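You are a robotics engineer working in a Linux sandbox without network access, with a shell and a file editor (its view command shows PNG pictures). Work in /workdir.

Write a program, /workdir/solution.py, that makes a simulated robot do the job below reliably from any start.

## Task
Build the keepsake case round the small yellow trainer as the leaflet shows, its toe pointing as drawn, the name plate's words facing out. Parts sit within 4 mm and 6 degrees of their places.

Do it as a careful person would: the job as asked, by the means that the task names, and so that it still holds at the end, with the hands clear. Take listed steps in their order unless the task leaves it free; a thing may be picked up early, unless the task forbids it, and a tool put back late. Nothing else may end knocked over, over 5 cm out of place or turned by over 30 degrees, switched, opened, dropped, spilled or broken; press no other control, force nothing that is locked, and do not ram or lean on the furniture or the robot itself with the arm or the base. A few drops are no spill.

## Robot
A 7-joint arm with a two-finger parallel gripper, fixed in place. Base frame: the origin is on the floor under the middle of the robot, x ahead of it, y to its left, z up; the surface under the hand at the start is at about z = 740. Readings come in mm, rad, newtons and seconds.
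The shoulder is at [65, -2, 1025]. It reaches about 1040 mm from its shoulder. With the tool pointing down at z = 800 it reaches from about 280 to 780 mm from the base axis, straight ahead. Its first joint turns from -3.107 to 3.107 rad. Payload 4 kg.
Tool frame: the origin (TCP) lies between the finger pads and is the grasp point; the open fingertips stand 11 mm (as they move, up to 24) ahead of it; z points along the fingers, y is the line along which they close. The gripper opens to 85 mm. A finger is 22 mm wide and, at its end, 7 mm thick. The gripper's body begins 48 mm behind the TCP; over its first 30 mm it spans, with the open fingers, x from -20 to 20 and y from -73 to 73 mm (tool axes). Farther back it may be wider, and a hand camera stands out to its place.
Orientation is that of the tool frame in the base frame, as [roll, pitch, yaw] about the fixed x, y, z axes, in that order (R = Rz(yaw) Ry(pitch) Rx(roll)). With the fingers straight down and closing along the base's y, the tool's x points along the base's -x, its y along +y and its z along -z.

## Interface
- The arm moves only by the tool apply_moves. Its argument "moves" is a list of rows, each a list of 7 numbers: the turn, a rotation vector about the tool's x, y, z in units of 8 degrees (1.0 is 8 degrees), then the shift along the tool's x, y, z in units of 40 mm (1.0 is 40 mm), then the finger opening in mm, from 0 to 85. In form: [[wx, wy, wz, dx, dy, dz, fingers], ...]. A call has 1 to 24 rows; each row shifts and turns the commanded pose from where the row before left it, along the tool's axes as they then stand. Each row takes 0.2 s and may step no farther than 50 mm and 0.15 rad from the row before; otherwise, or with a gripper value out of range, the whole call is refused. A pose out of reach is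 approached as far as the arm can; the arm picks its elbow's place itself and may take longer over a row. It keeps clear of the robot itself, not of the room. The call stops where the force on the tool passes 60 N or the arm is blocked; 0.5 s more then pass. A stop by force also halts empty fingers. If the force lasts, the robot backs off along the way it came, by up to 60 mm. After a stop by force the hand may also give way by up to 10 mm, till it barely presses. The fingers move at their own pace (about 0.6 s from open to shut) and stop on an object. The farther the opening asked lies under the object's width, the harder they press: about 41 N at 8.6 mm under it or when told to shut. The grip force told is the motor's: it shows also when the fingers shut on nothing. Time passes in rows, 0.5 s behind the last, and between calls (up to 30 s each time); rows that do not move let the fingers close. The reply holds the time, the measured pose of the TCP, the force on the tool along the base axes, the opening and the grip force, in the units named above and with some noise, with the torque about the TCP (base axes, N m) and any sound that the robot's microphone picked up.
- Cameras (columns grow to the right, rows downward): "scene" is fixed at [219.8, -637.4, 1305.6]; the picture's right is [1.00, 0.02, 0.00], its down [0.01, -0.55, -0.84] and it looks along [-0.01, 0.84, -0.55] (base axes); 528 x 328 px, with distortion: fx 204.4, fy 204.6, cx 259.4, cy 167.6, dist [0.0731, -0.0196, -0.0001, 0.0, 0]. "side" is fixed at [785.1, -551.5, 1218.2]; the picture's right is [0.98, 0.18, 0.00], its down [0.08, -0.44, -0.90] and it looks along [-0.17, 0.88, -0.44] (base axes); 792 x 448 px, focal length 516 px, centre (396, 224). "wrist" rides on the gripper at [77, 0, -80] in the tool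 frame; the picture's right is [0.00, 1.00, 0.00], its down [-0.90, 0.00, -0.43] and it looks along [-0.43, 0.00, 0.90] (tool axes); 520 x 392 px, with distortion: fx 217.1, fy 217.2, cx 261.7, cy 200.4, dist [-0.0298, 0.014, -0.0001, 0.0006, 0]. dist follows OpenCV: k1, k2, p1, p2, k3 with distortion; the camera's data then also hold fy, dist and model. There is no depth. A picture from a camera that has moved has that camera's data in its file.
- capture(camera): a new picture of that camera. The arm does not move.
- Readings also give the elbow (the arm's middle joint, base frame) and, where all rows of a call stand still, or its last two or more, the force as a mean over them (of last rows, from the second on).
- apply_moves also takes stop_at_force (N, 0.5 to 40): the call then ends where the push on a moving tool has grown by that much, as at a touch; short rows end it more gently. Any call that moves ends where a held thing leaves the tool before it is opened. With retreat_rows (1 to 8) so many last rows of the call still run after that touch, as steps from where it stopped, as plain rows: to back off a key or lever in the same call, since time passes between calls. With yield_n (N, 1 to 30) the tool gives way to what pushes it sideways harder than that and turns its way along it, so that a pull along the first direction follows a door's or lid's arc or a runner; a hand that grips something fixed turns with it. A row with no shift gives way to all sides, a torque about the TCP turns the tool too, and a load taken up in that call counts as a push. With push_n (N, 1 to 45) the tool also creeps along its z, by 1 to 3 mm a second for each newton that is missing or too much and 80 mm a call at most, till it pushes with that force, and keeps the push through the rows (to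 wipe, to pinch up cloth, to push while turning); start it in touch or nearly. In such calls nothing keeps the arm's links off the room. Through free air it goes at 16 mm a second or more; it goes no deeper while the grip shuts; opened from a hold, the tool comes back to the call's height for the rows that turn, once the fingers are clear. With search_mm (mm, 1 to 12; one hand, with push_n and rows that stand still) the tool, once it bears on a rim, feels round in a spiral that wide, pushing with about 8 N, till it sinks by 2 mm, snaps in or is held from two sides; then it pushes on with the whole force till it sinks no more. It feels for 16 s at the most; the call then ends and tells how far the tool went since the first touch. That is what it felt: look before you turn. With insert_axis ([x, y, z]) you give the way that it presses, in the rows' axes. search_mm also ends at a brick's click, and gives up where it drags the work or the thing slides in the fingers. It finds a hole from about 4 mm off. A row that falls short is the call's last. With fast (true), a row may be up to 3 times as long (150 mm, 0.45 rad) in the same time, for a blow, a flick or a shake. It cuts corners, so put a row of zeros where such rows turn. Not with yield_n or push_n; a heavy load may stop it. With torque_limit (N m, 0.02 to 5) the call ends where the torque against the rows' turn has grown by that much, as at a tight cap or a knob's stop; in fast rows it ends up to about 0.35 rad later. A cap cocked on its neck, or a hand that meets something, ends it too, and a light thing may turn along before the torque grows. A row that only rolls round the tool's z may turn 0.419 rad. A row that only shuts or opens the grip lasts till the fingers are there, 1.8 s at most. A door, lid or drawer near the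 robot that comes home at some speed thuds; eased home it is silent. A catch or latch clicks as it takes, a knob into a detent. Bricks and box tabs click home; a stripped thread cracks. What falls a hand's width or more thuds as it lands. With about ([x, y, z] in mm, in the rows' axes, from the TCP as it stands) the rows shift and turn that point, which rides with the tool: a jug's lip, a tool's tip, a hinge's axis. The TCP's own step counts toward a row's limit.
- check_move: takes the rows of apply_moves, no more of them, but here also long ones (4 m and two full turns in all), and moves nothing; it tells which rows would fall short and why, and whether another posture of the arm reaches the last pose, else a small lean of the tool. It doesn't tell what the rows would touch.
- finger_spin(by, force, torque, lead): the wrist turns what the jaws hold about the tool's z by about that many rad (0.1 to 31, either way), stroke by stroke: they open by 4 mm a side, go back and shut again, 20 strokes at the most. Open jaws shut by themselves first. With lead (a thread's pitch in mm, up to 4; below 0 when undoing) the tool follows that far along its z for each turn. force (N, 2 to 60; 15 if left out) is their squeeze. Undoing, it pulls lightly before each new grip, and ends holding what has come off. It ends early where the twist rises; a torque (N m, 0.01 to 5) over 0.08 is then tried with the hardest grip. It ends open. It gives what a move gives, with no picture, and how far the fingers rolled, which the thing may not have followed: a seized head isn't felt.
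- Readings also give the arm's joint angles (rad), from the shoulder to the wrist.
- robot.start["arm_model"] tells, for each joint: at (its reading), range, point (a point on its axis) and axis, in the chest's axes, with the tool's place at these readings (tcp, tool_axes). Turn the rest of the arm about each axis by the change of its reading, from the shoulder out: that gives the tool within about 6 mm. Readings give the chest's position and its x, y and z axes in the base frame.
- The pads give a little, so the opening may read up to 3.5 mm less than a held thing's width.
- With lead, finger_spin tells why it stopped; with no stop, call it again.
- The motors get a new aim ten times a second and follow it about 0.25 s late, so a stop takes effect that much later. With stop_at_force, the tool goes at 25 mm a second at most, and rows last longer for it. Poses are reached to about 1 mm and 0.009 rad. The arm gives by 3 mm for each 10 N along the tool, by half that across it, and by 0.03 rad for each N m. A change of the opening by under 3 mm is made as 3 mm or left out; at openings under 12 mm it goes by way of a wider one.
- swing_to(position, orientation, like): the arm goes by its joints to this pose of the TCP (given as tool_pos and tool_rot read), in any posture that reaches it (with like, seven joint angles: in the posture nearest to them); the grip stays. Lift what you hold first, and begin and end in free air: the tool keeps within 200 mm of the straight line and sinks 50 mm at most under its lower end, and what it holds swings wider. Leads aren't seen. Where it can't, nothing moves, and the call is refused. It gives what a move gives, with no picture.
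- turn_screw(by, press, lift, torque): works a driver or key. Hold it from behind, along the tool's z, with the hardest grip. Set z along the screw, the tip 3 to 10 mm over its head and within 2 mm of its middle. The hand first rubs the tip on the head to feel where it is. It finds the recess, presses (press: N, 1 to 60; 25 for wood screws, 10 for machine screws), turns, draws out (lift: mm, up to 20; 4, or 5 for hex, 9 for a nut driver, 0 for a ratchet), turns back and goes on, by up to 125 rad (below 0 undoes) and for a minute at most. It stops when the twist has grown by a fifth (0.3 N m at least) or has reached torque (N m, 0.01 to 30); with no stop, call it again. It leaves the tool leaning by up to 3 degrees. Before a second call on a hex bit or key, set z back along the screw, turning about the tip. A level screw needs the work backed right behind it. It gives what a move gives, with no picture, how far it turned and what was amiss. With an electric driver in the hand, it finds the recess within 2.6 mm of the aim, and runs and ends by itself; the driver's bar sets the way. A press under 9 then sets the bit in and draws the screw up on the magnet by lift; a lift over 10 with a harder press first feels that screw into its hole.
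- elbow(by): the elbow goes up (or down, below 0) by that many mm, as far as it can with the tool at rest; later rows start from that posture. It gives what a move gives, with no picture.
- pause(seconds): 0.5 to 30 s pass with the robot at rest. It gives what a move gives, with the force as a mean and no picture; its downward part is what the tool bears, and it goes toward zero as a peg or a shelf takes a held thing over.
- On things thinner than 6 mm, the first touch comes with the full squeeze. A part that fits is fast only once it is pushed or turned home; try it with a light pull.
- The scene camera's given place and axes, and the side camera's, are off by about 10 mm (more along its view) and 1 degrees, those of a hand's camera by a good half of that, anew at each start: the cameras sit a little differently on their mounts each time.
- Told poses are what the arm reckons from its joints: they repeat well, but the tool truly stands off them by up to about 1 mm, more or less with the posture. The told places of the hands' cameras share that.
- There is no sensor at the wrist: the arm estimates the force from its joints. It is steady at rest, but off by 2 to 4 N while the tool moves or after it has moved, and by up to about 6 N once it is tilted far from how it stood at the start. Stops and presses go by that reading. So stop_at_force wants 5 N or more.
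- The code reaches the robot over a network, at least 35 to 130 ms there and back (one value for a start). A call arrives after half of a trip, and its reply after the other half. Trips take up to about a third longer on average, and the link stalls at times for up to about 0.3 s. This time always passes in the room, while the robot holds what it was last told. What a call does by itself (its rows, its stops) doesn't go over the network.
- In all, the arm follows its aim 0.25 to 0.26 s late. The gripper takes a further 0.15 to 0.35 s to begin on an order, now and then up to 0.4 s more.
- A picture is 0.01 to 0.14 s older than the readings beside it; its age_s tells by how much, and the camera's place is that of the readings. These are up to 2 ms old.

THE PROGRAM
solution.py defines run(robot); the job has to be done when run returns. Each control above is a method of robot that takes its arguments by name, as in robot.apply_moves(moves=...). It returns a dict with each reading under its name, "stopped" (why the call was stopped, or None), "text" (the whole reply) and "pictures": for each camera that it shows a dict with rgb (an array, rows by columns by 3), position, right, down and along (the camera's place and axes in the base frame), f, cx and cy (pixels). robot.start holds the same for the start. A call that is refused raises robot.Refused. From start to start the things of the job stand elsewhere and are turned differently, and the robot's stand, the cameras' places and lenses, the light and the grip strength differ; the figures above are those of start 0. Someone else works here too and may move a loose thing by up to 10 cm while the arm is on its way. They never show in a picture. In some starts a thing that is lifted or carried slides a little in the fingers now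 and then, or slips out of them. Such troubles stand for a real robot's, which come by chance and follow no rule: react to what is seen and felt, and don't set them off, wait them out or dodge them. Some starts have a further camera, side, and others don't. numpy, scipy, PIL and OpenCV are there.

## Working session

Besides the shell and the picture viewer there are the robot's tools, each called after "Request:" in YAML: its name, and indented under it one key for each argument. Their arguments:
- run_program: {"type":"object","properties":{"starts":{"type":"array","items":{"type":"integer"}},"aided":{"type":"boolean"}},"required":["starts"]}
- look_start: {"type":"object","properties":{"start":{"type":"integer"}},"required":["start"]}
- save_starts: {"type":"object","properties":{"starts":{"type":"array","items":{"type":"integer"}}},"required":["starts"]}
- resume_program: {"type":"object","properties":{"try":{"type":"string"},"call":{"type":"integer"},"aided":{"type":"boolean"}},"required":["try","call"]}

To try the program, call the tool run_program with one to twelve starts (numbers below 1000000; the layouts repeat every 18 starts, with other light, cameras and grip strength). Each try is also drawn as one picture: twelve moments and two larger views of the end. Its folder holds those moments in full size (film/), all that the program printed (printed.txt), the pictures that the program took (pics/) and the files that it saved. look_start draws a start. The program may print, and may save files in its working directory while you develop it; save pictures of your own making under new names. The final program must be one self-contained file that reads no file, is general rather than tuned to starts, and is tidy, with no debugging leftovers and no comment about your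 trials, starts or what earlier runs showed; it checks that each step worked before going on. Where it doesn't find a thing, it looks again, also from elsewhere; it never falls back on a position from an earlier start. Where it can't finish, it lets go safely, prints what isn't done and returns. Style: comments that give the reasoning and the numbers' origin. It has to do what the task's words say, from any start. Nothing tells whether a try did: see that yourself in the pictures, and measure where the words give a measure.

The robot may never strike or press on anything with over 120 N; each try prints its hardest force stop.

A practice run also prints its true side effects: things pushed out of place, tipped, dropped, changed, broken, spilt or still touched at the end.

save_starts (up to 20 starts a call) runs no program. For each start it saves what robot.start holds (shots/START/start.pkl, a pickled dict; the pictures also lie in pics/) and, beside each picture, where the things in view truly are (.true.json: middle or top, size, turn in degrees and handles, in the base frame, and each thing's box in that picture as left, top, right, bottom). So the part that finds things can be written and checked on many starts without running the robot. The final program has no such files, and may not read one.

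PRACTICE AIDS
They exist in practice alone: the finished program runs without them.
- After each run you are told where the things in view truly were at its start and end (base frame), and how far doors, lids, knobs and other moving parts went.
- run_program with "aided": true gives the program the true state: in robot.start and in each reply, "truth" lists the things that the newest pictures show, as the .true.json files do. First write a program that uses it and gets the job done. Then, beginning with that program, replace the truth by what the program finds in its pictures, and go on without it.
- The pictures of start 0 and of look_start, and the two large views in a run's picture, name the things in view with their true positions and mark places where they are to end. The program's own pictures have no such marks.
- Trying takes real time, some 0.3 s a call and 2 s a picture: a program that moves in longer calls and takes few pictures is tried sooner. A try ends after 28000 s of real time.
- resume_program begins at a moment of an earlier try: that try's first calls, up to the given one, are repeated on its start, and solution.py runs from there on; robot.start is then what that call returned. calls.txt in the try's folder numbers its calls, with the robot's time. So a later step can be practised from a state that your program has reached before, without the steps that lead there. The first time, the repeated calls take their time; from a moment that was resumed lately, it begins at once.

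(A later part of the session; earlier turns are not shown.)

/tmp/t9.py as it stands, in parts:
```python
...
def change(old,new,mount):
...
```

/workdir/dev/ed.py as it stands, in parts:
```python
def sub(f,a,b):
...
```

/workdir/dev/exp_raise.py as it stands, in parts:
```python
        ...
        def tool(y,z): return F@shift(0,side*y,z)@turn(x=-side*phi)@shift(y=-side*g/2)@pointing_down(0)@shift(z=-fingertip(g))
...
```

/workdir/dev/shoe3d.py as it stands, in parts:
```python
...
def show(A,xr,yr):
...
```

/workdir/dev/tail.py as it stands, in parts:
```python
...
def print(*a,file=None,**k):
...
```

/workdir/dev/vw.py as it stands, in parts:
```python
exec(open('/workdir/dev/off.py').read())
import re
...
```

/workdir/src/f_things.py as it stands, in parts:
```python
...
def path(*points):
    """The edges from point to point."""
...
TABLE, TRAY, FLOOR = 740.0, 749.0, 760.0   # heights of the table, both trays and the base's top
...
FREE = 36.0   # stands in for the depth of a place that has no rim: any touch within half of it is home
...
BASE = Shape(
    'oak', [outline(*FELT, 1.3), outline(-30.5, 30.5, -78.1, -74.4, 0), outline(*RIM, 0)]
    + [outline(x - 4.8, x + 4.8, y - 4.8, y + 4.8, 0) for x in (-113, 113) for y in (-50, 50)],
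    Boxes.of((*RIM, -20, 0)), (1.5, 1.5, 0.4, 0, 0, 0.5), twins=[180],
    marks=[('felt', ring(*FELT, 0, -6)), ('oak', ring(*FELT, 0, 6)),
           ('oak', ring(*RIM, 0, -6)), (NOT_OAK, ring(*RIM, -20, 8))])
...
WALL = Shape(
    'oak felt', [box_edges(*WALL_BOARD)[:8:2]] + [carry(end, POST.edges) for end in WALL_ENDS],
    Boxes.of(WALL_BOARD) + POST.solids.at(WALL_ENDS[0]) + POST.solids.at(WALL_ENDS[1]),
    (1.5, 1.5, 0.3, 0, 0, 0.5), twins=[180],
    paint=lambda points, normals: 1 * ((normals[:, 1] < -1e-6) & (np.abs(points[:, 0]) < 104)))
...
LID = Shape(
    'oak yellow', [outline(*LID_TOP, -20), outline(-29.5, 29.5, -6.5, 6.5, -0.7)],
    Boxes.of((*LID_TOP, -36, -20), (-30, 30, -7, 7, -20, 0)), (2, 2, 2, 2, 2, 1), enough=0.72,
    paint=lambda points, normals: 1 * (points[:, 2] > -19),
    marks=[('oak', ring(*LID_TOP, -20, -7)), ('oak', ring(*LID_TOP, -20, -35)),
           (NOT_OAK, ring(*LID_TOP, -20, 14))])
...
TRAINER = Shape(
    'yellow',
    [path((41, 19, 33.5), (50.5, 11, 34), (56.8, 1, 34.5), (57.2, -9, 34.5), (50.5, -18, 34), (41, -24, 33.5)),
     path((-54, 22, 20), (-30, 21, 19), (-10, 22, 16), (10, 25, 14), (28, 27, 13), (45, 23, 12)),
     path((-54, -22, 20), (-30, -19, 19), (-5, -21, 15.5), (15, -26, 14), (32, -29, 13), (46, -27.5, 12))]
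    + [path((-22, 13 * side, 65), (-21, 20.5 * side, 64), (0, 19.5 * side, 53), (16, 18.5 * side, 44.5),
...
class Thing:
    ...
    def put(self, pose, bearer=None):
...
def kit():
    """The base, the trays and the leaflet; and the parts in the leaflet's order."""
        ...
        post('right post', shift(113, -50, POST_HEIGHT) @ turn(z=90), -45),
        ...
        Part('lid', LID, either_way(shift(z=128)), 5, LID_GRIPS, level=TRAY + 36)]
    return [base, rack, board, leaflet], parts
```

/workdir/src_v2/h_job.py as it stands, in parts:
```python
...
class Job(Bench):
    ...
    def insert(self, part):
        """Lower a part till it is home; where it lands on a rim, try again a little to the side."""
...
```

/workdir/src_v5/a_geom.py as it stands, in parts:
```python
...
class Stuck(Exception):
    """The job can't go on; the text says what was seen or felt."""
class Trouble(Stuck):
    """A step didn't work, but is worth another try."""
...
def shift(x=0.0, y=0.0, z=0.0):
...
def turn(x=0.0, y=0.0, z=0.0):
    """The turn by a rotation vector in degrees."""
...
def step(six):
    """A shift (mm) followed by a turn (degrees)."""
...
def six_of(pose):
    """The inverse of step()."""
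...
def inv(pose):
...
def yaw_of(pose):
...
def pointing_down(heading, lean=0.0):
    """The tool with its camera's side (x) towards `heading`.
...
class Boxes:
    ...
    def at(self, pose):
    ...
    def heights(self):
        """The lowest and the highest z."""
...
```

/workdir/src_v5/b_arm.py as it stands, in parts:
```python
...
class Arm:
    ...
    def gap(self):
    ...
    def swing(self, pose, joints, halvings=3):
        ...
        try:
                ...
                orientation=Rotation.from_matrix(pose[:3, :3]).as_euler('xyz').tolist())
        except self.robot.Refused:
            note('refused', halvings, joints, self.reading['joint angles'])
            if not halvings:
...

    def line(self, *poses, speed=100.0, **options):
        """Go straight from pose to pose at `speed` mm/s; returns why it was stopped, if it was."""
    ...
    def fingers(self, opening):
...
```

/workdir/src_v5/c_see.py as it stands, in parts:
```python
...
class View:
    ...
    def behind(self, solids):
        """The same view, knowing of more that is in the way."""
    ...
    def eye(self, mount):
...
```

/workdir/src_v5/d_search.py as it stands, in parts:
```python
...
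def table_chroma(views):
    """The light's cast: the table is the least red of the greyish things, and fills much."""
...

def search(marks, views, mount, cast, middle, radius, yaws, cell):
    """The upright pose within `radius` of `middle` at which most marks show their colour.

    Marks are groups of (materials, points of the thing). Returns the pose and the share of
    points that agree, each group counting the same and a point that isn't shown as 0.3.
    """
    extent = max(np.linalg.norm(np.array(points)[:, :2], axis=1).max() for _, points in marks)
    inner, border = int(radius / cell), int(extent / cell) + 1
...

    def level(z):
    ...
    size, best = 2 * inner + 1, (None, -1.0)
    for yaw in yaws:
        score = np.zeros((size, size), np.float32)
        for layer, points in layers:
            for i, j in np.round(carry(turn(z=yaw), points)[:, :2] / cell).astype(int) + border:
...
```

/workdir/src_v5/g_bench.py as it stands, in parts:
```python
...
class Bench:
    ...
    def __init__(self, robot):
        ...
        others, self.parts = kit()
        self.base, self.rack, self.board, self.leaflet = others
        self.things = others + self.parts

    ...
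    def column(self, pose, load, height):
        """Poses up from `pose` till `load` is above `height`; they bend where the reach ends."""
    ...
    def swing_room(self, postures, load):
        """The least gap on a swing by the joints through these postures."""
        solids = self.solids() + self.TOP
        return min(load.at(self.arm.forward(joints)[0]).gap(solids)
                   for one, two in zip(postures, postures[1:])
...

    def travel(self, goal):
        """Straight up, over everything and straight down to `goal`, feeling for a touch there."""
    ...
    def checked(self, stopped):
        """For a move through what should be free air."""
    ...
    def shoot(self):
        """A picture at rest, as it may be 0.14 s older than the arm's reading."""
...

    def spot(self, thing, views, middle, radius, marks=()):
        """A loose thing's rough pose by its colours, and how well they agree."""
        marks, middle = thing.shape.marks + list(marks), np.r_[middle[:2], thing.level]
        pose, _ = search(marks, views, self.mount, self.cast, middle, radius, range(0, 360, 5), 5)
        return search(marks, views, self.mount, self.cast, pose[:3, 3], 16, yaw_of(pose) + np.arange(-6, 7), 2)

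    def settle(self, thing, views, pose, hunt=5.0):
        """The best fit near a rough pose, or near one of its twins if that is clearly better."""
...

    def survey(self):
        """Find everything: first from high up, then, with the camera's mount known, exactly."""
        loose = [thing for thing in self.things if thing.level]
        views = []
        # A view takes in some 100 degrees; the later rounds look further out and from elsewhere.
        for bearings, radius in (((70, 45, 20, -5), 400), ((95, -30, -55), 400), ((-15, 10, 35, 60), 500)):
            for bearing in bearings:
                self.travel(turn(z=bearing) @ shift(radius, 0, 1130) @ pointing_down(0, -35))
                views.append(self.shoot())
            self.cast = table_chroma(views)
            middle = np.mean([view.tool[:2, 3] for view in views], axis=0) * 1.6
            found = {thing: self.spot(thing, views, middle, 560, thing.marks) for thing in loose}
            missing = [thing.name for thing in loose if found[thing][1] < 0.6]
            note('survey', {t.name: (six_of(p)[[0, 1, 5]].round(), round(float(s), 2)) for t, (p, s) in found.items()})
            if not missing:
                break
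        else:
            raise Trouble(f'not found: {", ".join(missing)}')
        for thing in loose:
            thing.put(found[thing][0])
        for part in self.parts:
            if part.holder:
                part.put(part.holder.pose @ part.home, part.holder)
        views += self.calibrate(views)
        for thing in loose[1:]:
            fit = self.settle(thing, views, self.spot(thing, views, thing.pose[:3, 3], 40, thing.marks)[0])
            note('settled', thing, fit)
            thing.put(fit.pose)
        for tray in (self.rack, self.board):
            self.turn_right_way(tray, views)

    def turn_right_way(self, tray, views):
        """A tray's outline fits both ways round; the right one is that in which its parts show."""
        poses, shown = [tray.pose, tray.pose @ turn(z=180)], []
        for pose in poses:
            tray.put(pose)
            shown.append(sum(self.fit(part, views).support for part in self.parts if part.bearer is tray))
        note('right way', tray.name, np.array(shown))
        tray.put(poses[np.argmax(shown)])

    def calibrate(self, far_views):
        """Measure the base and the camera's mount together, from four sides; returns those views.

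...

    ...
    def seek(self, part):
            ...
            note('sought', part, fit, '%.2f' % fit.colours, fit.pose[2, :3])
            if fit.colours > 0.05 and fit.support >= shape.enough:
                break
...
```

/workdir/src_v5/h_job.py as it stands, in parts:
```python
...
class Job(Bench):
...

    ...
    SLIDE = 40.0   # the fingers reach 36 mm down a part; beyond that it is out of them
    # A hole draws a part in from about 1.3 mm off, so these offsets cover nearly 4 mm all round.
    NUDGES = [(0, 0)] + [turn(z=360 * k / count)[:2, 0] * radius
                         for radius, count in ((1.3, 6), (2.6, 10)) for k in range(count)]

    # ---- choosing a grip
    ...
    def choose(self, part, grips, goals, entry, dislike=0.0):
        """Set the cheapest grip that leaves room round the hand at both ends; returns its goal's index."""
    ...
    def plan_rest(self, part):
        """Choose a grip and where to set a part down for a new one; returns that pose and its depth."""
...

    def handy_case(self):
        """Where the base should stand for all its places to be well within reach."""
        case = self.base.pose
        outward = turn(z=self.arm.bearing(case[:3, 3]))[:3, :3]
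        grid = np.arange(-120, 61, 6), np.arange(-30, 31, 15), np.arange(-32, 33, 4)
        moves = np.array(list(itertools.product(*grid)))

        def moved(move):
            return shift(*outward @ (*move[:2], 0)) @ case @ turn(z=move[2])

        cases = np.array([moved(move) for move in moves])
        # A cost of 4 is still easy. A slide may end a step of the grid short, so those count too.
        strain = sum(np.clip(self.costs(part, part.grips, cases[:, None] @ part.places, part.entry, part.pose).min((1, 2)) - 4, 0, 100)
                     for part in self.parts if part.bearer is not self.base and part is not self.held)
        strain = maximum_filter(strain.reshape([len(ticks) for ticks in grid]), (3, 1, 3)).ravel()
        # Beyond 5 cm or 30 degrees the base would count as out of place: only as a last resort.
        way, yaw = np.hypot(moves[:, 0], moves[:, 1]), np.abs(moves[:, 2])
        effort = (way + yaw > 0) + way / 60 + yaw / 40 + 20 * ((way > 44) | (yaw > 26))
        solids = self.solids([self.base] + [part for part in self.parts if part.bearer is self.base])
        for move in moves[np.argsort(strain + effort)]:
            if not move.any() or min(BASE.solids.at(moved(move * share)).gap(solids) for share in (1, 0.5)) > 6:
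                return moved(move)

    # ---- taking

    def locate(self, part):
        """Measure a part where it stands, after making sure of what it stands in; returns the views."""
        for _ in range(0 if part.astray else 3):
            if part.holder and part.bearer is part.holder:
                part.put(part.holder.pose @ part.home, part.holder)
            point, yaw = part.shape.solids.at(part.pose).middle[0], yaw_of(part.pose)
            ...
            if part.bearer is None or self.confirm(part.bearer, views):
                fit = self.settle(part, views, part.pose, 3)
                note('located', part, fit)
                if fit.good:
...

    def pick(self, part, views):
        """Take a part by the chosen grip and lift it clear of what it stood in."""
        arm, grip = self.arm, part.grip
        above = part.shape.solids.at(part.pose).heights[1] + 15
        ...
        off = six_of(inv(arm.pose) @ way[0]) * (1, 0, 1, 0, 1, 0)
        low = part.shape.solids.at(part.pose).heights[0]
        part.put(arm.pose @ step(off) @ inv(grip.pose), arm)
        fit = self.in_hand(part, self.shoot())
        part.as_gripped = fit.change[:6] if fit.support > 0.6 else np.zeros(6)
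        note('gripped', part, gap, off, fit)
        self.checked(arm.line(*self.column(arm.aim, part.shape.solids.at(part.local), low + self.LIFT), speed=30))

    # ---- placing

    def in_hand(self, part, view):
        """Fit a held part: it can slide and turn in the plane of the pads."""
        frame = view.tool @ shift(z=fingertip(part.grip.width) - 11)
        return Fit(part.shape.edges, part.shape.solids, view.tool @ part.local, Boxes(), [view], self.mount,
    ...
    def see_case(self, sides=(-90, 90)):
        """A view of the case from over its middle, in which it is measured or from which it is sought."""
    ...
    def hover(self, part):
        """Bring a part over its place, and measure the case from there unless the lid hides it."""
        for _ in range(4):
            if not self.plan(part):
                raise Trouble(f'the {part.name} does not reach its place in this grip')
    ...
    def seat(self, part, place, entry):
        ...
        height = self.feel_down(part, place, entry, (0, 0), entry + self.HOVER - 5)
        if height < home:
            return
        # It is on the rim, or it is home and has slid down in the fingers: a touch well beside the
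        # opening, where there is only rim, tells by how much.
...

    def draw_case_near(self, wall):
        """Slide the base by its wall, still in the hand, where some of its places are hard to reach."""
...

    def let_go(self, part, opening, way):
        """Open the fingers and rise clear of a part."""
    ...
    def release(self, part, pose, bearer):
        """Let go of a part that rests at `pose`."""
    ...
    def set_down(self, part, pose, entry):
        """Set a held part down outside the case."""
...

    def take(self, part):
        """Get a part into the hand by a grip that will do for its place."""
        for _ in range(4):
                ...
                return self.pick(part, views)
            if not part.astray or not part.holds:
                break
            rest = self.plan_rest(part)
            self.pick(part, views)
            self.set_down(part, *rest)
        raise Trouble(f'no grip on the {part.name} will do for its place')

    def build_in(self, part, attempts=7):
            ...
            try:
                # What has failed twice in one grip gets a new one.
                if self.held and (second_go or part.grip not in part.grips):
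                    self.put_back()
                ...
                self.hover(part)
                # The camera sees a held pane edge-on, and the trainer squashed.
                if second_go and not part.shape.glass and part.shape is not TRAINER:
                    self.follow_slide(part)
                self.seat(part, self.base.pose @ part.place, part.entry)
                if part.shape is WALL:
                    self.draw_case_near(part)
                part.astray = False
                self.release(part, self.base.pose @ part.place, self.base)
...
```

```bash
cd /workdir && cat > /tmp/e7.py <<'E'
import sys; sys.path.insert(0,'/workdir/dev')
from ed import sub
# survey
sub('d_search.py','def search(marks, views, mount, cast, middle, radius, yaws, cell):','def search(marks, views, mount, cast, middle, radius, yaws, cell, taken=()):')
sub('d_search.py','''    points that agree, each group counting the same and a point that isn't shown as 0.3.
''','''    points that agree, each group counting the same and a point that isn't shown as 0.3.
    It keeps 150 mm from the poses that are `taken`.
''')
sub('d_search.py','''    for yaw in yaws:
        score = np.zeros((size, size), np.float32)
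''','''    barred = np.zeros((size, size), np.float32)
    for pose in taken:
        cv2.circle(barred, ((pose[:3, 3] - middle)[1::-1] / cell + inner).astype(int).tolist(), 150 // cell, -1, -1)
    for yaw in yaws:
        score = barred.copy()
''')
sub('g_bench.py','def spot(self, thing, views, middle, radius, marks=()):','def spot(self, thing, views, middle, radius, marks=(), taken=()):')
sub('g_bench.py','middle, radius, range(0, 360, 5), 5)','middle, radius, range(0, 360, 5), 5, taken)')
s=open('/workdir/src/g_bench.py').read()
a=s.index('    def survey(self):'); b=s.index('    def calibrate(')
s=s[:a]+'''    def survey(self):
        """Find everything from high up; where that fails, add views from further out and elsewhere."""
        views = []
        # A view takes in some 100 degrees.
        for bearings, radius in (((70, 45, 20, -5), 400), ((95, -30, -55), 400), ((-15, 10, 35, 60), 500)):
            try:
                for bearing in bearings:
                    self.travel(turn(z=bearing) @ shift(radius, 0, 1130) @ pointing_down(0, -35))
                    views.append(self.shoot())
                return self.identify(views)
            except Trouble as trouble:
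                print(f'Looking again: {trouble}.')
        raise Stuck('the kit is not found')

    def identify(self, views):
        """Place the loose things by their colours and then, with the camera's mount known, exactly."""
        self.cast = table_chroma(views)
        loose = [thing for thing in self.things if thing.level]
        middle = np.mean([view.tool[:2, 3] for view in views], axis=0) * 1.6
        for thing in loose:
            # The rack is much like a part of the board.
            pose, agreed = self.spot(thing, views, middle, 560, thing.marks, [self.board.pose] if thing is self.rack else [])
            note('survey', thing.name, six_of(pose)[[0, 1, 5]].round(), '%.2f' % agreed)
            if agreed < 0.6:
                raise Trouble(f'the {thing.name} is not seen')
            thing.put(pose)
        for part in self.parts:
            if part.holder:
                part.put(part.holder.pose @ part.home, part.holder)
        views = views + self.calibrate(views)
        for thing in loose[1:]:
            fit = self.settle(thing, views, self.spot(thing, views, thing.pose[:3, 3], 40, thing.marks)[0])
            note('settled', thing, fit)
            thing.put(fit.pose)
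        for tray in (self.rack, self.board):
            self.turn_right_way(tray, views)

    def turn_right_way(self, tray, views):
        """A tray's outline fits both ways round; the right one is that in which its parts show."""
        poses, shown = [tray.pose, tray.pose @ turn(z=180)], []
        for pose in poses:
            tray.put(pose)
            shown.append(np.mean([self.fit(part, views).support for part in self.parts if part.bearer is tray]))
        note('right way', tray.name, np.array(shown))
        tray.put(poses[np.argmax(shown)])
        # Stray edges alone support a model by about 0.3.
        if max(shown) < 0.4:
            raise Trouble(f'the parts on the {tray.name} are not seen')

'''+s[b:]
open('/workdir/src/g_bench.py','w').write(s)
sub('g_bench.py','self.base, self.rack, self.board, self.leaflet = others','self.base, self.board, self.rack, self.leaflet = others')
sub('f_things.py','return [base, rack, board, leaflet], parts','return [base, board, rack, leaflet], parts')
sub('g_bench.py','''        solids = self.solids() + self.TOP
        return min(''','''        solids = self.solids() + self.TOP.at(shift(z=self.safe - 40 - TABLE))
        return min(''')
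sub('g_bench.py','''        """The least gap on a swing by the joints through these postures."""''','''        """The least gap on a swing by the joints through these postures; it may not sag much either."""''')
sub('g_bench.py','''            if fit.colours > 0.05 and fit.support >= shape.enough:''','''            if len(fit.hits) > 150 and fit.support - shape.enough > max(0, 0.1 - 2 * fit.colours):''')
sub('b_arm.py','''        except self.robot.Refused:
            note('refused', halvings, joints, self.reading['joint angles'])''','''        except self.robot.Refused as why:
            note('refused', halvings, joints, self.reading['joint angles'], why)''')
# job
s=open('/workdir/src/h_job.py').read()
a=s.index('    def handy_case(self):'); b=s.index('    # ---- taking')
s=s[:a]+'''    def handy_case(self):
        """Where the base should be slid for all its places to be well within reach, if anywhere."""
        case = self.base.pose
        outward = turn(z=self.arm.bearing(case[:3, 3]))[:3, :3]
        grid = np.arange(-120, 61, 6), np.arange(-30, 31, 15), np.arange(-32, 33, 4)
        moves = np.array(list(itertools.product(*grid)))

        def moved(move):
            return shift(*outward @ (*move[:2], 0)) @ case @ turn(z=move[2])

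        cases = np.array([moved(move) for move in moves])
        # A cost of 4 is still easy. A slide may end a step of the grid short, so those count too.
        costs = [self.costs(part, part.grips, cases[:, None] @ part.places, part.entry,
                            None if part.astray else part.pose).min((1, 2))
                 for part in self.parts if part.bearer is not self.base]
        strain = np.clip(np.array(costs) - 4, 0, 100).sum(0)
        strain = maximum_filter(strain.reshape([len(ticks) for ticks in grid]), (3, 1, 3)).ravel()
        effort = moves.any(1) + np.hypot(moves[:, 0], moves[:, 1]) / 60 + np.abs(moves[:, 2]) / 40
        # Beyond 5 cm or 30 degrees in all, the base would count as out of place: only as a last resort.
        whole = self.slid @ inv(case) @ cases
        effort += 20 * ((np.hypot(whole[:, 0, 3], whole[:, 1, 3]) > 44) | (whole[:, 0, 0] < np.cos(np.radians(26))))
        solids = self.solids([self.base] + [part for part in self.parts if part.bearer is self.base])
        for move in moves[np.argsort(strain + effort)]:
            note('handy', move)
            if not move.any():
                return None
            if min(BASE.solids.at(moved(move * share)).gap(solids) for share in (1, 0.5)) > 6:
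                return moved(move)

'''+s[b:]
a=s.index('    def draw_case_near('); b=s.index('    def let_go(')
s=s[:a]+s[b:]
s=s.replace("            note('handy', move)\n","")
s=s.replace('''    def take(self, part):
''','''    def draw_case_near(self):
        """Slide the base by its wall where some of its places are hard to reach; returns whether it did."""
        wall = self.parts[0]
        goal = self.handy_case() if wall.bearer is self.base else None
        if goal is None:
            return False
        note('handy', six_of(inv(self.base.pose) @ goal))
        views = self.locate(wall)
        if self.choose(wall, wall.grips, (goal @ wall.place)[None], 0) is None:
            return False
        self.grasp(wall, views)
        before = self.base.pose
        self.arm.line(goal @ inv(before) @ self.arm.aim, speed=15, stop_at_force=20)
        case = wall.pose @ inv(wall.place)
        self.base.put(shift(*case[:2, 3], FLOOR) @ turn(z=yaw_of(case)))
        self.release(wall, self.base.pose @ wall.place, self.base)
        # The wall twists in the fingers, so the base lags behind.
        self.see_case()
        self.slid = self.slid @ inv(before) @ self.base.pose
        note('slid', six_of(self.slid))
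        return True

    def take(self, part):
''')
open('/workdir/src/h_job.py','w').write(s)
sub('h_job.py','''        for _ in range(4):
            if part.shape is LID and part.taken_from:''','''        # The case is best moved while it is still empty.
        for _ in range(2 * (part is self.parts[1] and not part.taken_from)):
            if not self.draw_case_near():
                break
        for _ in range(4):
            if part.shape is LID and part.taken_from:''')
sub('h_job.py','''            if not part.astray or not part.holds:
                break
            rest = self.plan_rest(part)
            self.pick(part, views)
            self.set_down(part, *rest)
''','''            if part.astray and part.holds:
                rest = self.plan_rest(part)
                self.pick(part, views)
                self.set_down(part, *rest)
            elif not self.draw_case_near():
                break
''')
sub('h_job.py','''                if part.shape is WALL:
                    self.draw_case_near(part)
''','')
sub('h_job.py','''    def pick(self, part, views):
        """Take a part by the chosen grip and lift it clear of what it stood in."""
''','''    def grasp(self, part, views):
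        """Close the fingers on a part by the chosen grip."""
''')
sub('h_job.py','''        low = part.shape.solids.at(part.pose).heights[0]
        part.put(arm.pose @ step(off) @ inv(grip.pose), arm)
        fit = self.in_hand(part, self.shoot())
        part.as_gripped = fit.change[:6] if fit.support > 0.6 else np.zeros(6)
        note('gripped', part, gap, off, fit)
        self.checked(arm.line(*self.column(arm.aim, part.shape.solids.at(part.local), low + self.LIFT), speed=30))
''','''        part.put(arm.pose @ step(off) @ inv(grip.pose), arm)

    def pick(self, part, views):
        """Take a part and lift it clear of what it stood in."""
        self.grasp(part, views)
        fit = self.in_hand(part, self.shoot())
        part.as_gripped = fit.change[:6] if fit.support > 0.6 else np.zeros(6)
        note('gripped', part, self.arm.gap, fit)
        clear = part.shape.solids.at(part.pose).heights[0] + self.LIFT
        self.checked(self.arm.line(*self.column(self.arm.aim, part.shape.solids.at(part.local), clear), speed=30))
''')
sub('h_job.py','''    # A hole draws a part in from about 1.3 mm off, so these offsets cover nearly 4 mm all round.
    NUDGES = [(0, 0)] + [turn(z=360 * k / count)[:2, 0] * radius
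                         for radius, count in ((1.3, 6), (2.6, 10)) for k in range(count)]
''','''    # A hole draws a part in from about 1.3 mm off, so these offsets cover some 2.5 mm all round.
    NUDGES = [(0, 0)] + [turn(z=angle)[:2, 0] * 1.5 for angle in (90, 270, 30, 210, 150, 330)]

    def __init__(self, robot):
        super().__init__(robot)
        self.slid = np.eye(4)   # how far the base has been slid in all
''')
sub('h_job.py','''        if height < home:
            return
''','''        if height < -2.3 and entry < FREE:
            raise Trouble(f'the {part.name} finds nothing to rest on')
        if height < home:
            return
''')
sub('h_job.py','''                # What has failed twice in one grip gets a new one.
                if self.held and (second_go or part.grip not in part.grips):''','''                # What has failed twice in one grip gets a new one; a pane does so at once, as the
                # camera sees it edge-on and can't tell whether it has turned in the fingers.
                if self.held and (second_go or part.shape.glass or part.grip not in part.grips):''')
sub('h_job.py','''                # The camera sees a held pane edge-on, and the trainer squashed.
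                if second_go and not part.shape.glass and part.shape is not TRAINER:''','''                # A slide of the lid can't be felt, as it goes in so little. The trainer is squashed.
                if part.shape is LID or second_go and part.shape is not TRAINER:''')
sub('h_job.py','''                fit = self.settle(part, views, part.pose, 3)
''','''                # What has been put back may stand anywhere along its slot.
                fit = max((self.settle(part, views, part.pose @ shift(x), 3)
                           for x in ((0, -9, 9, -18, 18) if part.taken_from else (0,))), key=lambda fit: fit.support)
''')
E
python3 /tmp/e7.py && bash dev/mk.sh && cat > /tmp/m.py <<'E'
exec(open('/workdir/dev/vw.py').read())
def note(*a): pass
for run in ('022_start50','022_start54','022_start55'):
    V=views(run)[:4]; cast=table_chroma(V); M=V[0].d['mount']; o,p=kit(); middle=np.mean([v.tool[:2,3] for v in V],0)*1.6
    tk=[]
    for t in o[1:3]:
        pose,s=search(t.shape.marks+t.marks,V,M,cast,np.r_[middle,TRAY],560,range(0,360,5),5,tk); print(run,t.name,six_of(pose),s); tk=[pose]
    pose,s=search(o[1].shape.marks+o[1].marks,V,M,cast,np.r_[middle,TRAY],560,range(0,360,5),5,[V[0].d and shift(700,0)]); print('board elsewhere',six_of(pose),s)
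E
python3 /tmp/m.py
```

```text
1997 solution.py
022_start50 board [702.84 -20.64 749.     0.     0.   135.  ] 0.82077754
022_start50 rack [307.84 404.36 749.     0.     0.    45.  ] 0.8001074
board elsewhere [ 792.84 -140.64  749.     -0.     -0.   -135.  ] 0.63347167
022_start54 board [797.88  94.16 749.     0.     0.   -45.  ] 0.8228987
022_start54 rack [357.88 529.16 749.     0.     0.    45.  ] 0.829669
board elsewhere [827.88 104.16 749.     0.     0.    45.  ] 0.71025777
022_start55 board [672.72  -5.88 749.     0.     0.   -35.  ] 0.80287004
022_start55 rack [287.72 399.12 749.     0.     0.    50.  ] 0.79809433
board elsewhere [412.72 244.12 749.     0.     0.    35.  ] 0.61335367
```

Request:
run_program:
  starts: [50,54,55,58,60,61,62,63,64,65,66,67]
  aided: true

```text
start 50: the program ran to its end; ended at 628 s after 310 calls; force stops 0; side effects: none; picture: runs/023_start50/film.png
truly, at the start (base frame, mm): oak case base middle [487.0, 189.0, 750.0], turned 40.0 degrees; case back wall middle [250.0, 453.0, 809.0], turned 42.0 degrees; grooved post middle [565.0, 8.0, 809.0], turned -49.0 degrees; grooved post middle [605.0, -37.0, 809.0], turned -49.0 degrees; small yellow trainer middle [684.0, 71.0, 785.0], turned 41.0 degrees; short pane middle [290.0, 303.0, 799.0], turned 42.0 degrees; short pane middle [394.0, 397.0, 799.0], turned 42.0 degrees; long pane middle [295.0, 402.0, 799.0], turned 42.0 degrees; name plate middle [546.0, -50.0, 764.0], turned -49.0 degrees; oak case lid middle [783.0, -80.0, 767.0], turned -149.0 degrees; case lid board middle [691.0, -21.0, 752.0], turned -49.0 degrees
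truly, at the end (base frame, mm): oak case base middle [486.0, 188.0, 750.0], turned 40.0 degrees; case back wall middle [447.0, 235.0, 804.0], turned 40.0 degrees; grooved post middle [425.0, 86.0, 804.0], turned 39.0 degrees; grooved post middle [598.0, 231.0, 804.0], turned 130.0 degrees; small yellow trainer middle [479.0, 197.0, 797.0], turned 40.0 degrees; short pane middle [393.0, 125.0, 810.0], turned -50.0 degrees; short pane middle [566.0, 270.0, 810.0], turned -50.0 degrees; long pane middle [511.0, 158.0, 810.0], turned 40.0 degrees; name plate middle [529.0, 138.0, 767.0], turned 40.0 degrees; oak case lid middle [480.0, 197.0, 870.0], turned -140.0 degrees; leaflet middle [725.0, 351.0, 873.0], turned -45.0 degrees; pane rack middle [297.0, 401.0, 753.0], turned -48.0 degrees; case lid board middle [691.0, -21.0, 752.0], turned -49.0 degrees
SLID lid
The case is built.
cpu 41

start 54: the program ran to its end; ended at 686 s after 339 calls; force stops 0; side effects: none; picture: runs/023_start54/film.png
truly, at the start (base frame, mm): oak case base middle [534.0, 333.0, 750.0], turned -147.0 degrees; case back wall middle [300.0, 584.0, 809.0], turned 48.0 degrees; grooved post middle [664.0, 127.0, 809.0], turned -46.0 degrees; grooved post middle [706.0, 84.0, 809.0], turned -46.0 degrees; small yellow trainer middle [780.0, 195.0, 785.0], turned 44.0 degrees; short pane middle [356.0, 440.0, 799.0], turned 48.0 degrees; short pane middle [449.0, 544.0, 799.0], turned 48.0 degrees; long pane middle [350.0, 539.0, 799.0], turned 48.0 degrees; name plate middle [647.0, 69.0, 764.0], turned -46.0 degrees; oak case lid middle [804.0, 0.0, 766.0], turned -135.0 degrees
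truly, at the end (base frame, mm): oak case base middle [537.0, 335.0, 750.0], turned -166.0 degrees; case back wall middle [552.0, 276.0, 804.0], turned -166.0 degrees; grooved post middle [637.0, 401.0, 804.0], turned -164.0 degrees; grooved post middle [418.0, 345.0, 805.0], turned -76.0 degrees; small yellow trainer middle [540.0, 325.0, 797.0], turned -165.0 degrees; short pane middle [650.0, 352.0, 810.0], turned 104.0 degrees; short pane middle [430.0, 296.0, 810.0], turned 104.0 degrees; long pane middle [527.0, 373.0, 810.0], turned 14.0 degrees; name plate middle [521.0, 398.0, 767.0], turned -166.0 degrees; oak case lid middle [539.0, 324.0, 870.0], turned -166.0 degrees; leaflet middle [822.0, 495.0, 873.0], turned -35.0 degrees; case lid board middle [791.0, 104.0, 752.0], turned -46.0 degrees; pane rack middle [352.0, 538.0, 753.0], turned -42.0 degrees
The case is built.
cpu 44

start 55: the program ran to its end; ended at 647 s after 346 calls; force stops 0; side effects: none; picture: runs/023_start55/film.png
truly, at the start (base frame, mm): oak case base middle [448.0, 219.0, 750.0], turned 22.0 degrees; case back wall middle [228.0, 447.0, 809.0], turned 49.0 degrees; grooved post middle [543.0, -5.0, 809.0], turned -37.0 degrees; grooved post middle [591.0, -41.0, 809.0], turned -37.0 degrees; small yellow trainer middle [646.0, 81.0, 785.0], turned 53.0 degrees; short pane middle [286.0, 303.0, 799.0], turned 49.0 degrees; short pane middle [378.0, 408.0, 799.0], turned 49.0 degrees; long pane middle [279.0, 402.0, 799.0], turned 49.0 degrees; name plate middle [535.0, -65.0, 764.0], turned -37.0 degrees; oak case lid middle [805.0, -52.0, 767.0], turned 11.0 degrees; case lid board middle [672.0, -8.0, 752.0], turned -37.0 degrees; leaflet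 middle [665.0, 410.0, 873.0], turned -47.0 degrees
truly, at the end (base frame, mm): oak case base middle [448.0, 219.0, 750.0], turned 22.0 degrees; case back wall middle [425.0, 275.0, 804.0], turned 22.0 degrees; grooved post middle [358.0, 140.0, 804.0], turned 22.0 degrees; grooved post middle [567.0, 224.0, 804.0], turned 112.0 degrees; small yellow trainer middle [445.0, 226.0, 797.0], turned 18.0 degrees; short pane middle [339.0, 185.0, 810.0], turned 112.0 degrees; short pane middle [549.0, 271.0, 810.0], turned 112.0 degrees; long pane middle [463.0, 182.0, 810.0], turned 22.0 degrees; name plate middle [473.0, 158.0, 767.0], turned 22.0 degrees; oak case lid middle [443.0, 229.0, 870.0], turned 22.0 degrees; leaflet middle [665.0, 410.0, 873.0], turned -47.0 degrees; pane rack middle [281.0, 400.0, 753.0], turned -41.0 degrees; case lid board middle [672.0, -8.0, 752.0], turned -37.0 degrees
Trouble with the trainer: the trainer is not seen in its place.
SLID lid
The case is built.
cpu 41

start 58: the program ran to its end; ended at 969 s after 503 calls; force stops 0; side effects: none; picture: runs/023_start58/film.png
truly, at the start (base frame, mm): oak case base middle [568.0, 385.0, 750.0], turned 44.0 degrees; case back wall middle [358.0, 606.0, 809.0], turned 42.0 degrees; grooved post middle [643.0, 194.0, 809.0], turned -38.0 degrees; grooved post middle [690.0, 158.0, 809.0], turned -38.0 degrees; small yellow trainer middle [747.0, 278.0, 785.0], turned 52.0 degrees; short pane middle [399.0, 457.0, 799.0], turned 42.0 degrees; short pane middle [503.0, 551.0, 799.0], turned 42.0 degrees; long pane middle [404.0, 556.0, 799.0], turned 42.0 degrees; name plate middle [634.0, 134.0, 764.0], turned -38.0 degrees; oak case lid middle [822.0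, 73.0, 765.0], turned -138.0 degrees
truly, at the end (base frame, mm): oak case base middle [533.0, 354.0, 750.0], turned 20.0 degrees; case back wall middle [512.0, 410.0, 804.0], turned 21.0 degrees; grooved post middle [440.0, 277.0, 804.0], turned 20.0 degrees; grooved post middle [652.0, 356.0, 804.0], turned 109.0 degrees; small yellow trainer middle [529.0, 365.0, 797.0], turned 22.0 degrees; short pane middle [423.0, 324.0, 810.0], turned 110.0 degrees; short pane middle [636.0, 403.0, 810.0], turned 110.0 degrees; long pane middle [546.0, 317.0, 810.0], turned 20.0 degrees; name plate middle [556.0, 292.0, 767.0], turned 20.0 degrees; oak case lid middle [529.0, 364.0, 870.0], turned -160.0 degrees; pane rack middle [405.0, 554.0, 753.0], turned -48.0 degrees; case lid board middle [771.0, 190.0, 752.0], turned -38.0 degrees; leaflet middle [758.0, 636.0, 873.0], turned -43.0 degrees
Trouble with the right pane: the right pane does not go in.
slipped lid
Trouble with the lid: the lid slipped out of the fingers.
The case is built.
cpu 77

start 60: the program ran to its end; ended at 498 s after 257 calls; force stops 0; side effects: none; picture: runs/023_start60/film.png
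truly, at the start (base frame, mm): oak case base middle [563.0, 262.0, 750.0], turned 55.0 degrees; case back wall middle [317.0, 520.0, 809.0], turned 45.0 degrees; grooved post middle [632.0, 79.0, 809.0], turned -45.0 degrees; grooved post middle [674.0, 37.0, 809.0], turned -45.0 degrees; small yellow trainer middle [745.0, 149.0, 785.0], turned 45.0 degrees; short pane middle [367.0, 373.0, 799.0], turned 45.0 degrees; short pane middle [465.0, 473.0, 799.0], turned 45.0 degrees; long pane middle [366.0, 472.0, 799.0], turned 45.0 degrees; name plate middle [615.0, 20.0, 764.0], turned -45.0 degrees; oak case lid middle [837.0, -66.0, 765.0], turned 18.0 degrees; pane rack middle [367.0, 471.0, 753.0], turned -45.0 degrees; leaflet middle [715.0, 533.0, 873.0], turned -49.0 degrees
truly, at the end (base frame, mm): oak case base middle [563.0, 262.0, 750.0], turned 55.0 degrees; case back wall middle [514.0, 297.0, 804.0], turned 55.0 degrees; grooved post middle [530.0, 147.0, 804.0], turned 55.0 degrees; grooved post middle [661.0, 331.0, 804.0], turned 145.0 degrees; small yellow trainer middle [556.0, 267.0, 797.0], turned 54.0 degrees; short pane middle [405.0, 288.0, 746.0], turned 37.0 degrees; short pane middle [465.0, 473.0, 799.0], turned 45.0 degrees; long pane middle [366.0, 472.0, 799.0], turned 45.0 degrees; name plate middle [615.0, 20.0, 764.0], turned -45.0 degrees; oak case lid middle [837.0, -66.0, 765.0], turned 18.0 degrees; pane rack middle [367.0, 471.0, 753.0], turned -45.0 degrees; leaflet middle [715.0, 533.0, 873.0], turned -49.0 degrees
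slipped left pane
Trouble with the left pane: the left pane slipped out of the fingers.
Trouble with the left pane: the left pane is no longer where it was seen.
Trouble with the left pane: the left pane is no longer where it was seen.
Stopped: no grip on the left pane is both within reach and clear. Not in place: left pane, right pane, long pane, name plate, lid.
cpu 67

start 61: the program ran to its end; ended at 620 s after 315 calls; force stops 0; side effects: none; picture: runs/023_start61/film.png
truly, at the start (base frame, mm): oak case base middle [597.0, 330.0, 750.0], turned -135.0 degrees; case back wall middle [353.0, 561.0, 809.0], turned 44.0 degrees; grooved post middle [650.0, 114.0, 809.0], turned -49.0 degrees; grooved post middle [690.0, 69.0, 809.0], turned -49.0 degrees; small yellow trainer middle [769.0, 176.0, 785.0], turned 41.0 degrees; short pane middle [398.0, 413.0, 799.0], turned 44.0 degrees; short pane middle [499.0, 510.0, 799.0], turned 44.0 degrees; long pane middle [400.0, 512.0, 799.0], turned 44.0 degrees; name plate middle [630.0, 57.0, 764.0], turned -49.0 degrees; oak case lid middle [817.0, 36.0, 767.0], turned 41.0 degrees
truly, at the end (base frame, mm): oak case base middle [594.0, 328.0, 750.0], turned -112.0 degrees; case back wall middle [650.0, 305.0, 805.0], turned -113.0 degrees; grooved post middle [600.0, 448.0, 805.0], turned -112.0 degrees; grooved post middle [514.0, 239.0, 805.0], turned -22.0 degrees; small yellow trainer middle [603.0, 324.0, 797.0], turned -113.0 degrees; short pane middle [647.0, 429.0, 810.0], turned -22.0 degrees; short pane middle [561.0, 220.0, 810.0], turned -23.0 degrees; long pane middle [557.0, 343.0, 810.0], turned 68.0 degrees; name plate middle [533.0, 353.0, 767.0], turned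 -113.0 degrees; oak case lid middle [603.0, 324.0, 870.0], turned 67.0 degrees; pane rack middle [402.0, 511.0, 753.0], turned -46.0 degrees; leaflet middle [834.0, 507.0, 873.0], turned -42.0 degrees; case lid board middle [776.0, 84.0, 752.0], turned -49.0 degrees
The case is built.
cpu 43

start 62: the program ran to its end; ended at 790 s after 390 calls; force stops 0; side effects: none; picture: runs/023_start62/film.png
truly, at the start (base frame, mm): oak case base middle [607.0, 282.0, 750.0], turned 70.0 degrees; case back wall middle [360.0, 518.0, 809.0], turned 56.0 degrees; grooved post middle [705.0, 70.0, 809.0], turned -46.0 degrees; grooved post middle [747.0, 27.0, 809.0], turned -46.0 degrees; small yellow trainer middle [820.0, 138.0, 785.0], turned 44.0 degrees; short pane middle [434.0, 383.0, 799.0], turned 56.0 degrees; short pane middle [513.0, 498.0, 799.0], turned 56.0 degrees; long pane middle [416.0, 480.0, 799.0], turned 56.0 degrees; name plate middle [688.0, 12.0, 764.0], turned -46.0 degrees; oak case lid middle [952.0, -16.0, 767.0], turned -62.0 degrees
truly, at the end (base frame, mm): oak case base middle [570.0, 262.0, 750.0], turned 71.0 degrees; case back wall middle [513.0, 283.0, 804.0], turned 71.0 degrees; grooved post middle [570.0, 143.0, 804.0], turned 71.0 degrees; grooved post middle [645.0, 356.0, 804.0], turned 161.0 degrees; small yellow trainer middle [561.0, 265.0, 797.0], turned 70.0 degrees; short pane middle [522.0, 159.0, 810.0], turned -19.0 degrees; short pane middle [597.0, 373.0, 810.0], turned -19.0 degrees; long pane middle [607.0, 250.0, 810.0], turned 71.0 degrees; name plate middle [632.0, 240.0, 767.0], turned 71.0 degrees; oak case lid middle [561.0, 266.0, 870.0], turned -109.0 degrees; pane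 rack middle [418.0, 479.0, 753.0], turned -34.0 degrees; case lid board middle [832.0, 47.0, 752.0], turned -46.0 degrees; leaflet middle [924.0, 417.0, 873.0], turned -31.0 degrees
slipped long pane
Trouble with the long pane: the long pane slipped out of the fingers.
slipped name plate
Trouble with the name plate: the name plate slipped out of the fingers.
The case is built.
cpu 65

start 63: the program ran to its end; ended at 668 s after 332 calls; force stops 0; side effects: none; picture: runs/023_start63/film.png
truly, at the start (base frame, mm): oak case base middle [434.0, 272.0, 750.0], turned -132.0 degrees; case back wall middle [231.0, 480.0, 809.0], turned 42.0 degrees; grooved post middle [539.0, 14.0, 809.0], turned -38.0 degrees; grooved post middle [586.0, -22.0, 809.0], turned -38.0 degrees; small yellow trainer middle [643.0, 98.0, 785.0], turned 52.0 degrees; short pane middle [271.0, 331.0, 799.0], turned 42.0 degrees; short pane middle [375.0, 424.0, 799.0], turned 42.0 degrees; long pane middle [276.0, 430.0, 799.0], turned 42.0 degrees; name plate middle [530.0, -46.0, 764.0], turned -38.0 degrees; oak case lid middle [777.0, -58.0, 767.0], turned -33.0 degrees; case lid board middle [668.0, 10.0, 752.0], turned -38.0 degrees; leaflet middle [701.0, 394.0, 873.0], turned -44.0 degrees
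truly, at the end (base frame, mm): oak case base middle [434.0, 272.0, 750.0], turned -132.0 degrees; case back wall middle [479.0, 232.0, 804.0], turned -132.0 degrees; grooved post middle [481.0, 383.0, 804.0], turned -132.0 degrees; grooved post middle [329.0, 215.0, 804.0], turned -42.0 degrees; small yellow trainer middle [444.0, 265.0, 797.0], turned -131.0 degrees; short pane middle [518.0, 349.0, 810.0], turned -42.0 degrees; short pane middle [367.0, 182.0, 810.0], turned -42.0 degrees; long pane middle [405.0, 298.0, 810.0], turned 48.0 degrees; name plate middle [385.0, 317.0, 767.0], turned -132.0 degrees; oak case lid middle [443.0, 266.0, 870.0], turned 48.0 degrees; pane rack middle [277.0, 428.0, 753.0], turned -48.0 degrees; leaflet middle [701.0, 394.0, 873.0], turned -44.0 degrees; case lid board middle [668.0, 10.0, 752.0], turned -38.0 degrees
Trouble with the trainer: the trainer is no longer where it was seen.
The case is built.
cpu 44

start 64: the program ran to its end; ended at 755 s after 378 calls; force stops 0; side effects: none; picture: runs/023_start64/film.png
truly, at the start (base frame, mm): oak case base middle [515.0, 301.0, 750.0], turned -152.0 degrees; case back wall middle [267.0, 556.0, 809.0], turned 46.0 degrees; grooved post middle [592.0, 132.0, 809.0], turned -42.0 degrees; grooved post middle [636.0, 92.0, 809.0], turned -42.0 degrees; small yellow trainer middle [702.0, 208.0, 785.0], turned 48.0 degrees; short pane middle [319.0, 410.0, 799.0], turned 46.0 degrees; short pane middle [416.0, 511.0, 799.0], turned 46.0 degrees; long pane middle [317.0, 509.0, 799.0], turned 46.0 degrees; name plate middle [578.0, 73.0, 764.0], turned -42.0 degrees; oak case lid middle [865.0, 72.0, 767.0], turned -14.0 degrees; pane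 rack middle [318.0, 508.0, 753.0], turned -44.0 degrees
truly, at the end (base frame, mm): oak case base middle [516.0, 301.0, 750.0], turned -158.0 degrees; case back wall middle [539.0, 245.0, 804.0], turned -158.0 degrees; grooved post middle [606.0, 380.0, 804.0], turned -157.0 degrees; grooved post middle [397.0, 296.0, 804.0], turned -68.0 degrees; small yellow trainer middle [520.0, 293.0, 797.0], turned -159.0 degrees; short pane middle [625.0, 334.0, 810.0], turned -68.0 degrees; short pane middle [416.0, 249.0, 810.0], turned 112.0 degrees; long pane middle [502.0, 338.0, 810.0], turned 22.0 degrees; name plate middle [492.0, 362.0, 767.0], turned -158.0 degrees; oak case lid middle [521.0, 292.0, 870.0], turned 22.0 degrees; case lid board middle [720.0, 118.0, 752.0], turned -42.0 degrees; leaflet middle [742.0, 497.0, 873.0], turned -48.0 degrees; pane rack middle [318.0, 508.0, 753.0], turned -44.0 degrees
Looking again: the parts on the rack are not seen.
The case is built.
cpu 82

start 65: the program ran to its end; ended at 773 s after 359 calls; force stops 0; side effects: none; picture: runs/023_start65/film.png
truly, at the start (base frame, mm): oak case base middle [336.0, 259.0, 750.0], turned 46.0 degrees; case back wall middle [162.0, 521.0, 809.0], turned 43.0 degrees; grooved post middle [485.0, 66.0, 809.0], turned -43.0 degrees; grooved post middle [529.0, 25.0, 809.0], turned -43.0 degrees; small yellow trainer middle [596.0, 140.0, 785.0], turned 47.0 degrees; short pane middle [206.0, 373.0, 799.0], turned 43.0 degrees; short pane middle [308.0, 468.0, 799.0], turned 43.0 degrees; long pane middle [209.0, 472.0, 799.0], turned 43.0 degrees; name plate middle [471.0, 7.0, 764.0], turned -43.0 degrees; oak case lid middle [740.0, -17.0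, 767.0], turned 147.0 degrees; case lid board middle [613.0, 50.0, 752.0], turned -43.0 degrees
truly, at the end (base frame, mm): oak case base middle [336.0, 259.0, 750.0], turned 46.0 degrees; case back wall middle [292.0, 301.0, 804.0], turned 46.0 degrees; grooved post middle [286.0, 150.0, 804.0], turned 46.0 degrees; grooved post middle [443.0, 313.0, 805.0], turned 136.0 degrees; small yellow trainer middle [328.0, 266.0, 797.0], turned 47.0 degrees; short pane middle [250.0, 184.0, 810.0], turned -44.0 degrees; short pane middle [407.0, 347.0, 810.0], turned -44.0 degrees; long pane middle [364.0, 232.0, 810.0], turned 46.0 degrees; name plate middle [383.0, 213.0, 767.0], turned 46.0 degrees; oak case lid middle [327.0, 265.0, 870.0], turned -134.0 degrees; pane rack middle [210.0, 470.0, 753.0], turned -47.0 degrees; leaflet middle [602.0, 508.0, 873.0], turned -49.0 degrees; case lid board middle [613.0, 50.0, 752.0], turned -43.0 degrees
Trouble with the name plate: the name plate is no longer where it was seen.
Trouble with the name plate: the name plate is no longer where it was seen.
SLID lid
The case is built.
cpu 65

start 66: the program ran to its end; ended at 636 s after 298 calls; force stops 0; side effects: none; picture: runs/023_start66/film.png
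truly, at the start (base frame, mm): oak case base middle [500.0, 302.0, 750.0], turned 48.0 degrees; case back wall middle [246.0, 567.0, 809.0], turned 45.0 degrees; grooved post middle [594.0, 128.0, 809.0], turned -50.0 degrees; grooved post middle [633.0, 82.0, 809.0], turned -50.0 degrees; small yellow trainer middle [714.0, 187.0, 785.0], turned 40.0 degrees; short pane middle [294.0, 420.0, 799.0], turned 45.0 degrees; short pane middle [393.0, 519.0, 799.0], turned 45.0 degrees; long pane middle [294.0, 519.0, 799.0], turned 45.0 degrees; name plate middle [573.0, 71.0, 764.0], turned -50.0 degrees; oak case lid middle [795.0, -21.0, 767.0], turned -46.0 degrees; pane rack middle [295.0, 518.0, 753.0], turned -45.0 degrees
truly, at the end (base frame, mm): oak case base middle [500.0, 301.0, 750.0], turned 48.0 degrees; case back wall middle [455.0, 342.0, 805.0], turned 48.0 degrees; grooved post middle [455.0, 190.0, 805.0], turned 48.0 degrees; grooved post middle [605.0, 359.0, 805.0], turned 138.0 degrees; small yellow trainer middle [492.0, 309.0, 797.0], turned 49.0 degrees; short pane middle [417.0, 225.0, 810.0], turned -42.0 degrees; short pane middle [567.0, 394.0, 810.0], turned -42.0 degrees; long pane middle [530.0, 275.0, 810.0], turned 48.0 degrees; name plate middle [550.0, 258.0, 767.0], turned 48.0 degrees; oak case lid middle [493.0, 308.0, 870.0], turned 48.0 degrees; pane rack middle [295.0, 518.0, 753.0], turned -45.0 degrees; leaflet middle [692.0, 570.0, 873.0], turned -43.0 degrees; case lid board middle [719.0, 95.0, 752.0], turned -50.0 degrees
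The case is built.
cpu 40

start 67: the program ran to its end; ended at 591 s after 309 calls; force stops 0; side effects: none; picture: runs/023_start67/film.png
truly, at the start (base frame, mm): oak case base middle [461.0, 404.0, 750.0], turned -51.0 degrees; case back wall middle [231.0, 684.0, 809.0], turned 36.0 degrees; grooved post middle [548.0, 217.0, 809.0], turned -43.0 degrees; grooved post middle [592.0, 176.0, 809.0], turned -43.0 degrees; small yellow trainer middle [659.0, 291.0, 785.0], turned 47.0 degrees; short pane middle [255.0, 531.0, 799.0], turned 36.0 degrees; short pane middle [368.0, 613.0, 799.0], turned 36.0 degrees; long pane middle [271.0, 629.0, 799.0], turned 36.0 degrees; name plate middle [534.0, 158.0, 764.0], turned -43.0 degrees; oak case lid middle [819.0, 144.0, 764.0], turned -94.0 degrees; case lid board middle [676.0, 201.0, 752.0], turned -43.0 degrees; pane rack middle [272.0, 627.0, 753.0], turned -54.0 degrees
truly, at the end (base frame, mm): oak case base middle [461.0, 404.0, 750.0], turned -51.0 degrees; case back wall middle [508.0, 442.0, 804.0], turned -51.0 degrees; grooved post middle [359.0, 467.0, 804.0], turned -51.0 degrees; grooved post middle [501.0, 292.0, 804.0], turned 39.0 degrees; small yellow trainer middle [470.0, 412.0, 797.0], turned -50.0 degrees; short pane middle [398.0, 498.0, 810.0], turned 39.0 degrees; short pane middle [541.0, 323.0, 810.0], turned 39.0 degrees; long pane middle [431.0, 379.0, 810.0], turned 129.0 degrees; name plate middle [410.0, 363.0, 767.0], turned -51.0 degrees; oak case lid middle [470.0, 411.0, 870.0], turned -51.0 degrees; pane rack middle [272.0, 627.0, 753.0], turned -54.0 degrees; case lid board middle [676.0, 201.0, 752.0], turned -43.0 degrees; leaflet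 middle [706.0, 627.0, 873.0], turned -54.0 degrees
The case is built.
cpu 42
```

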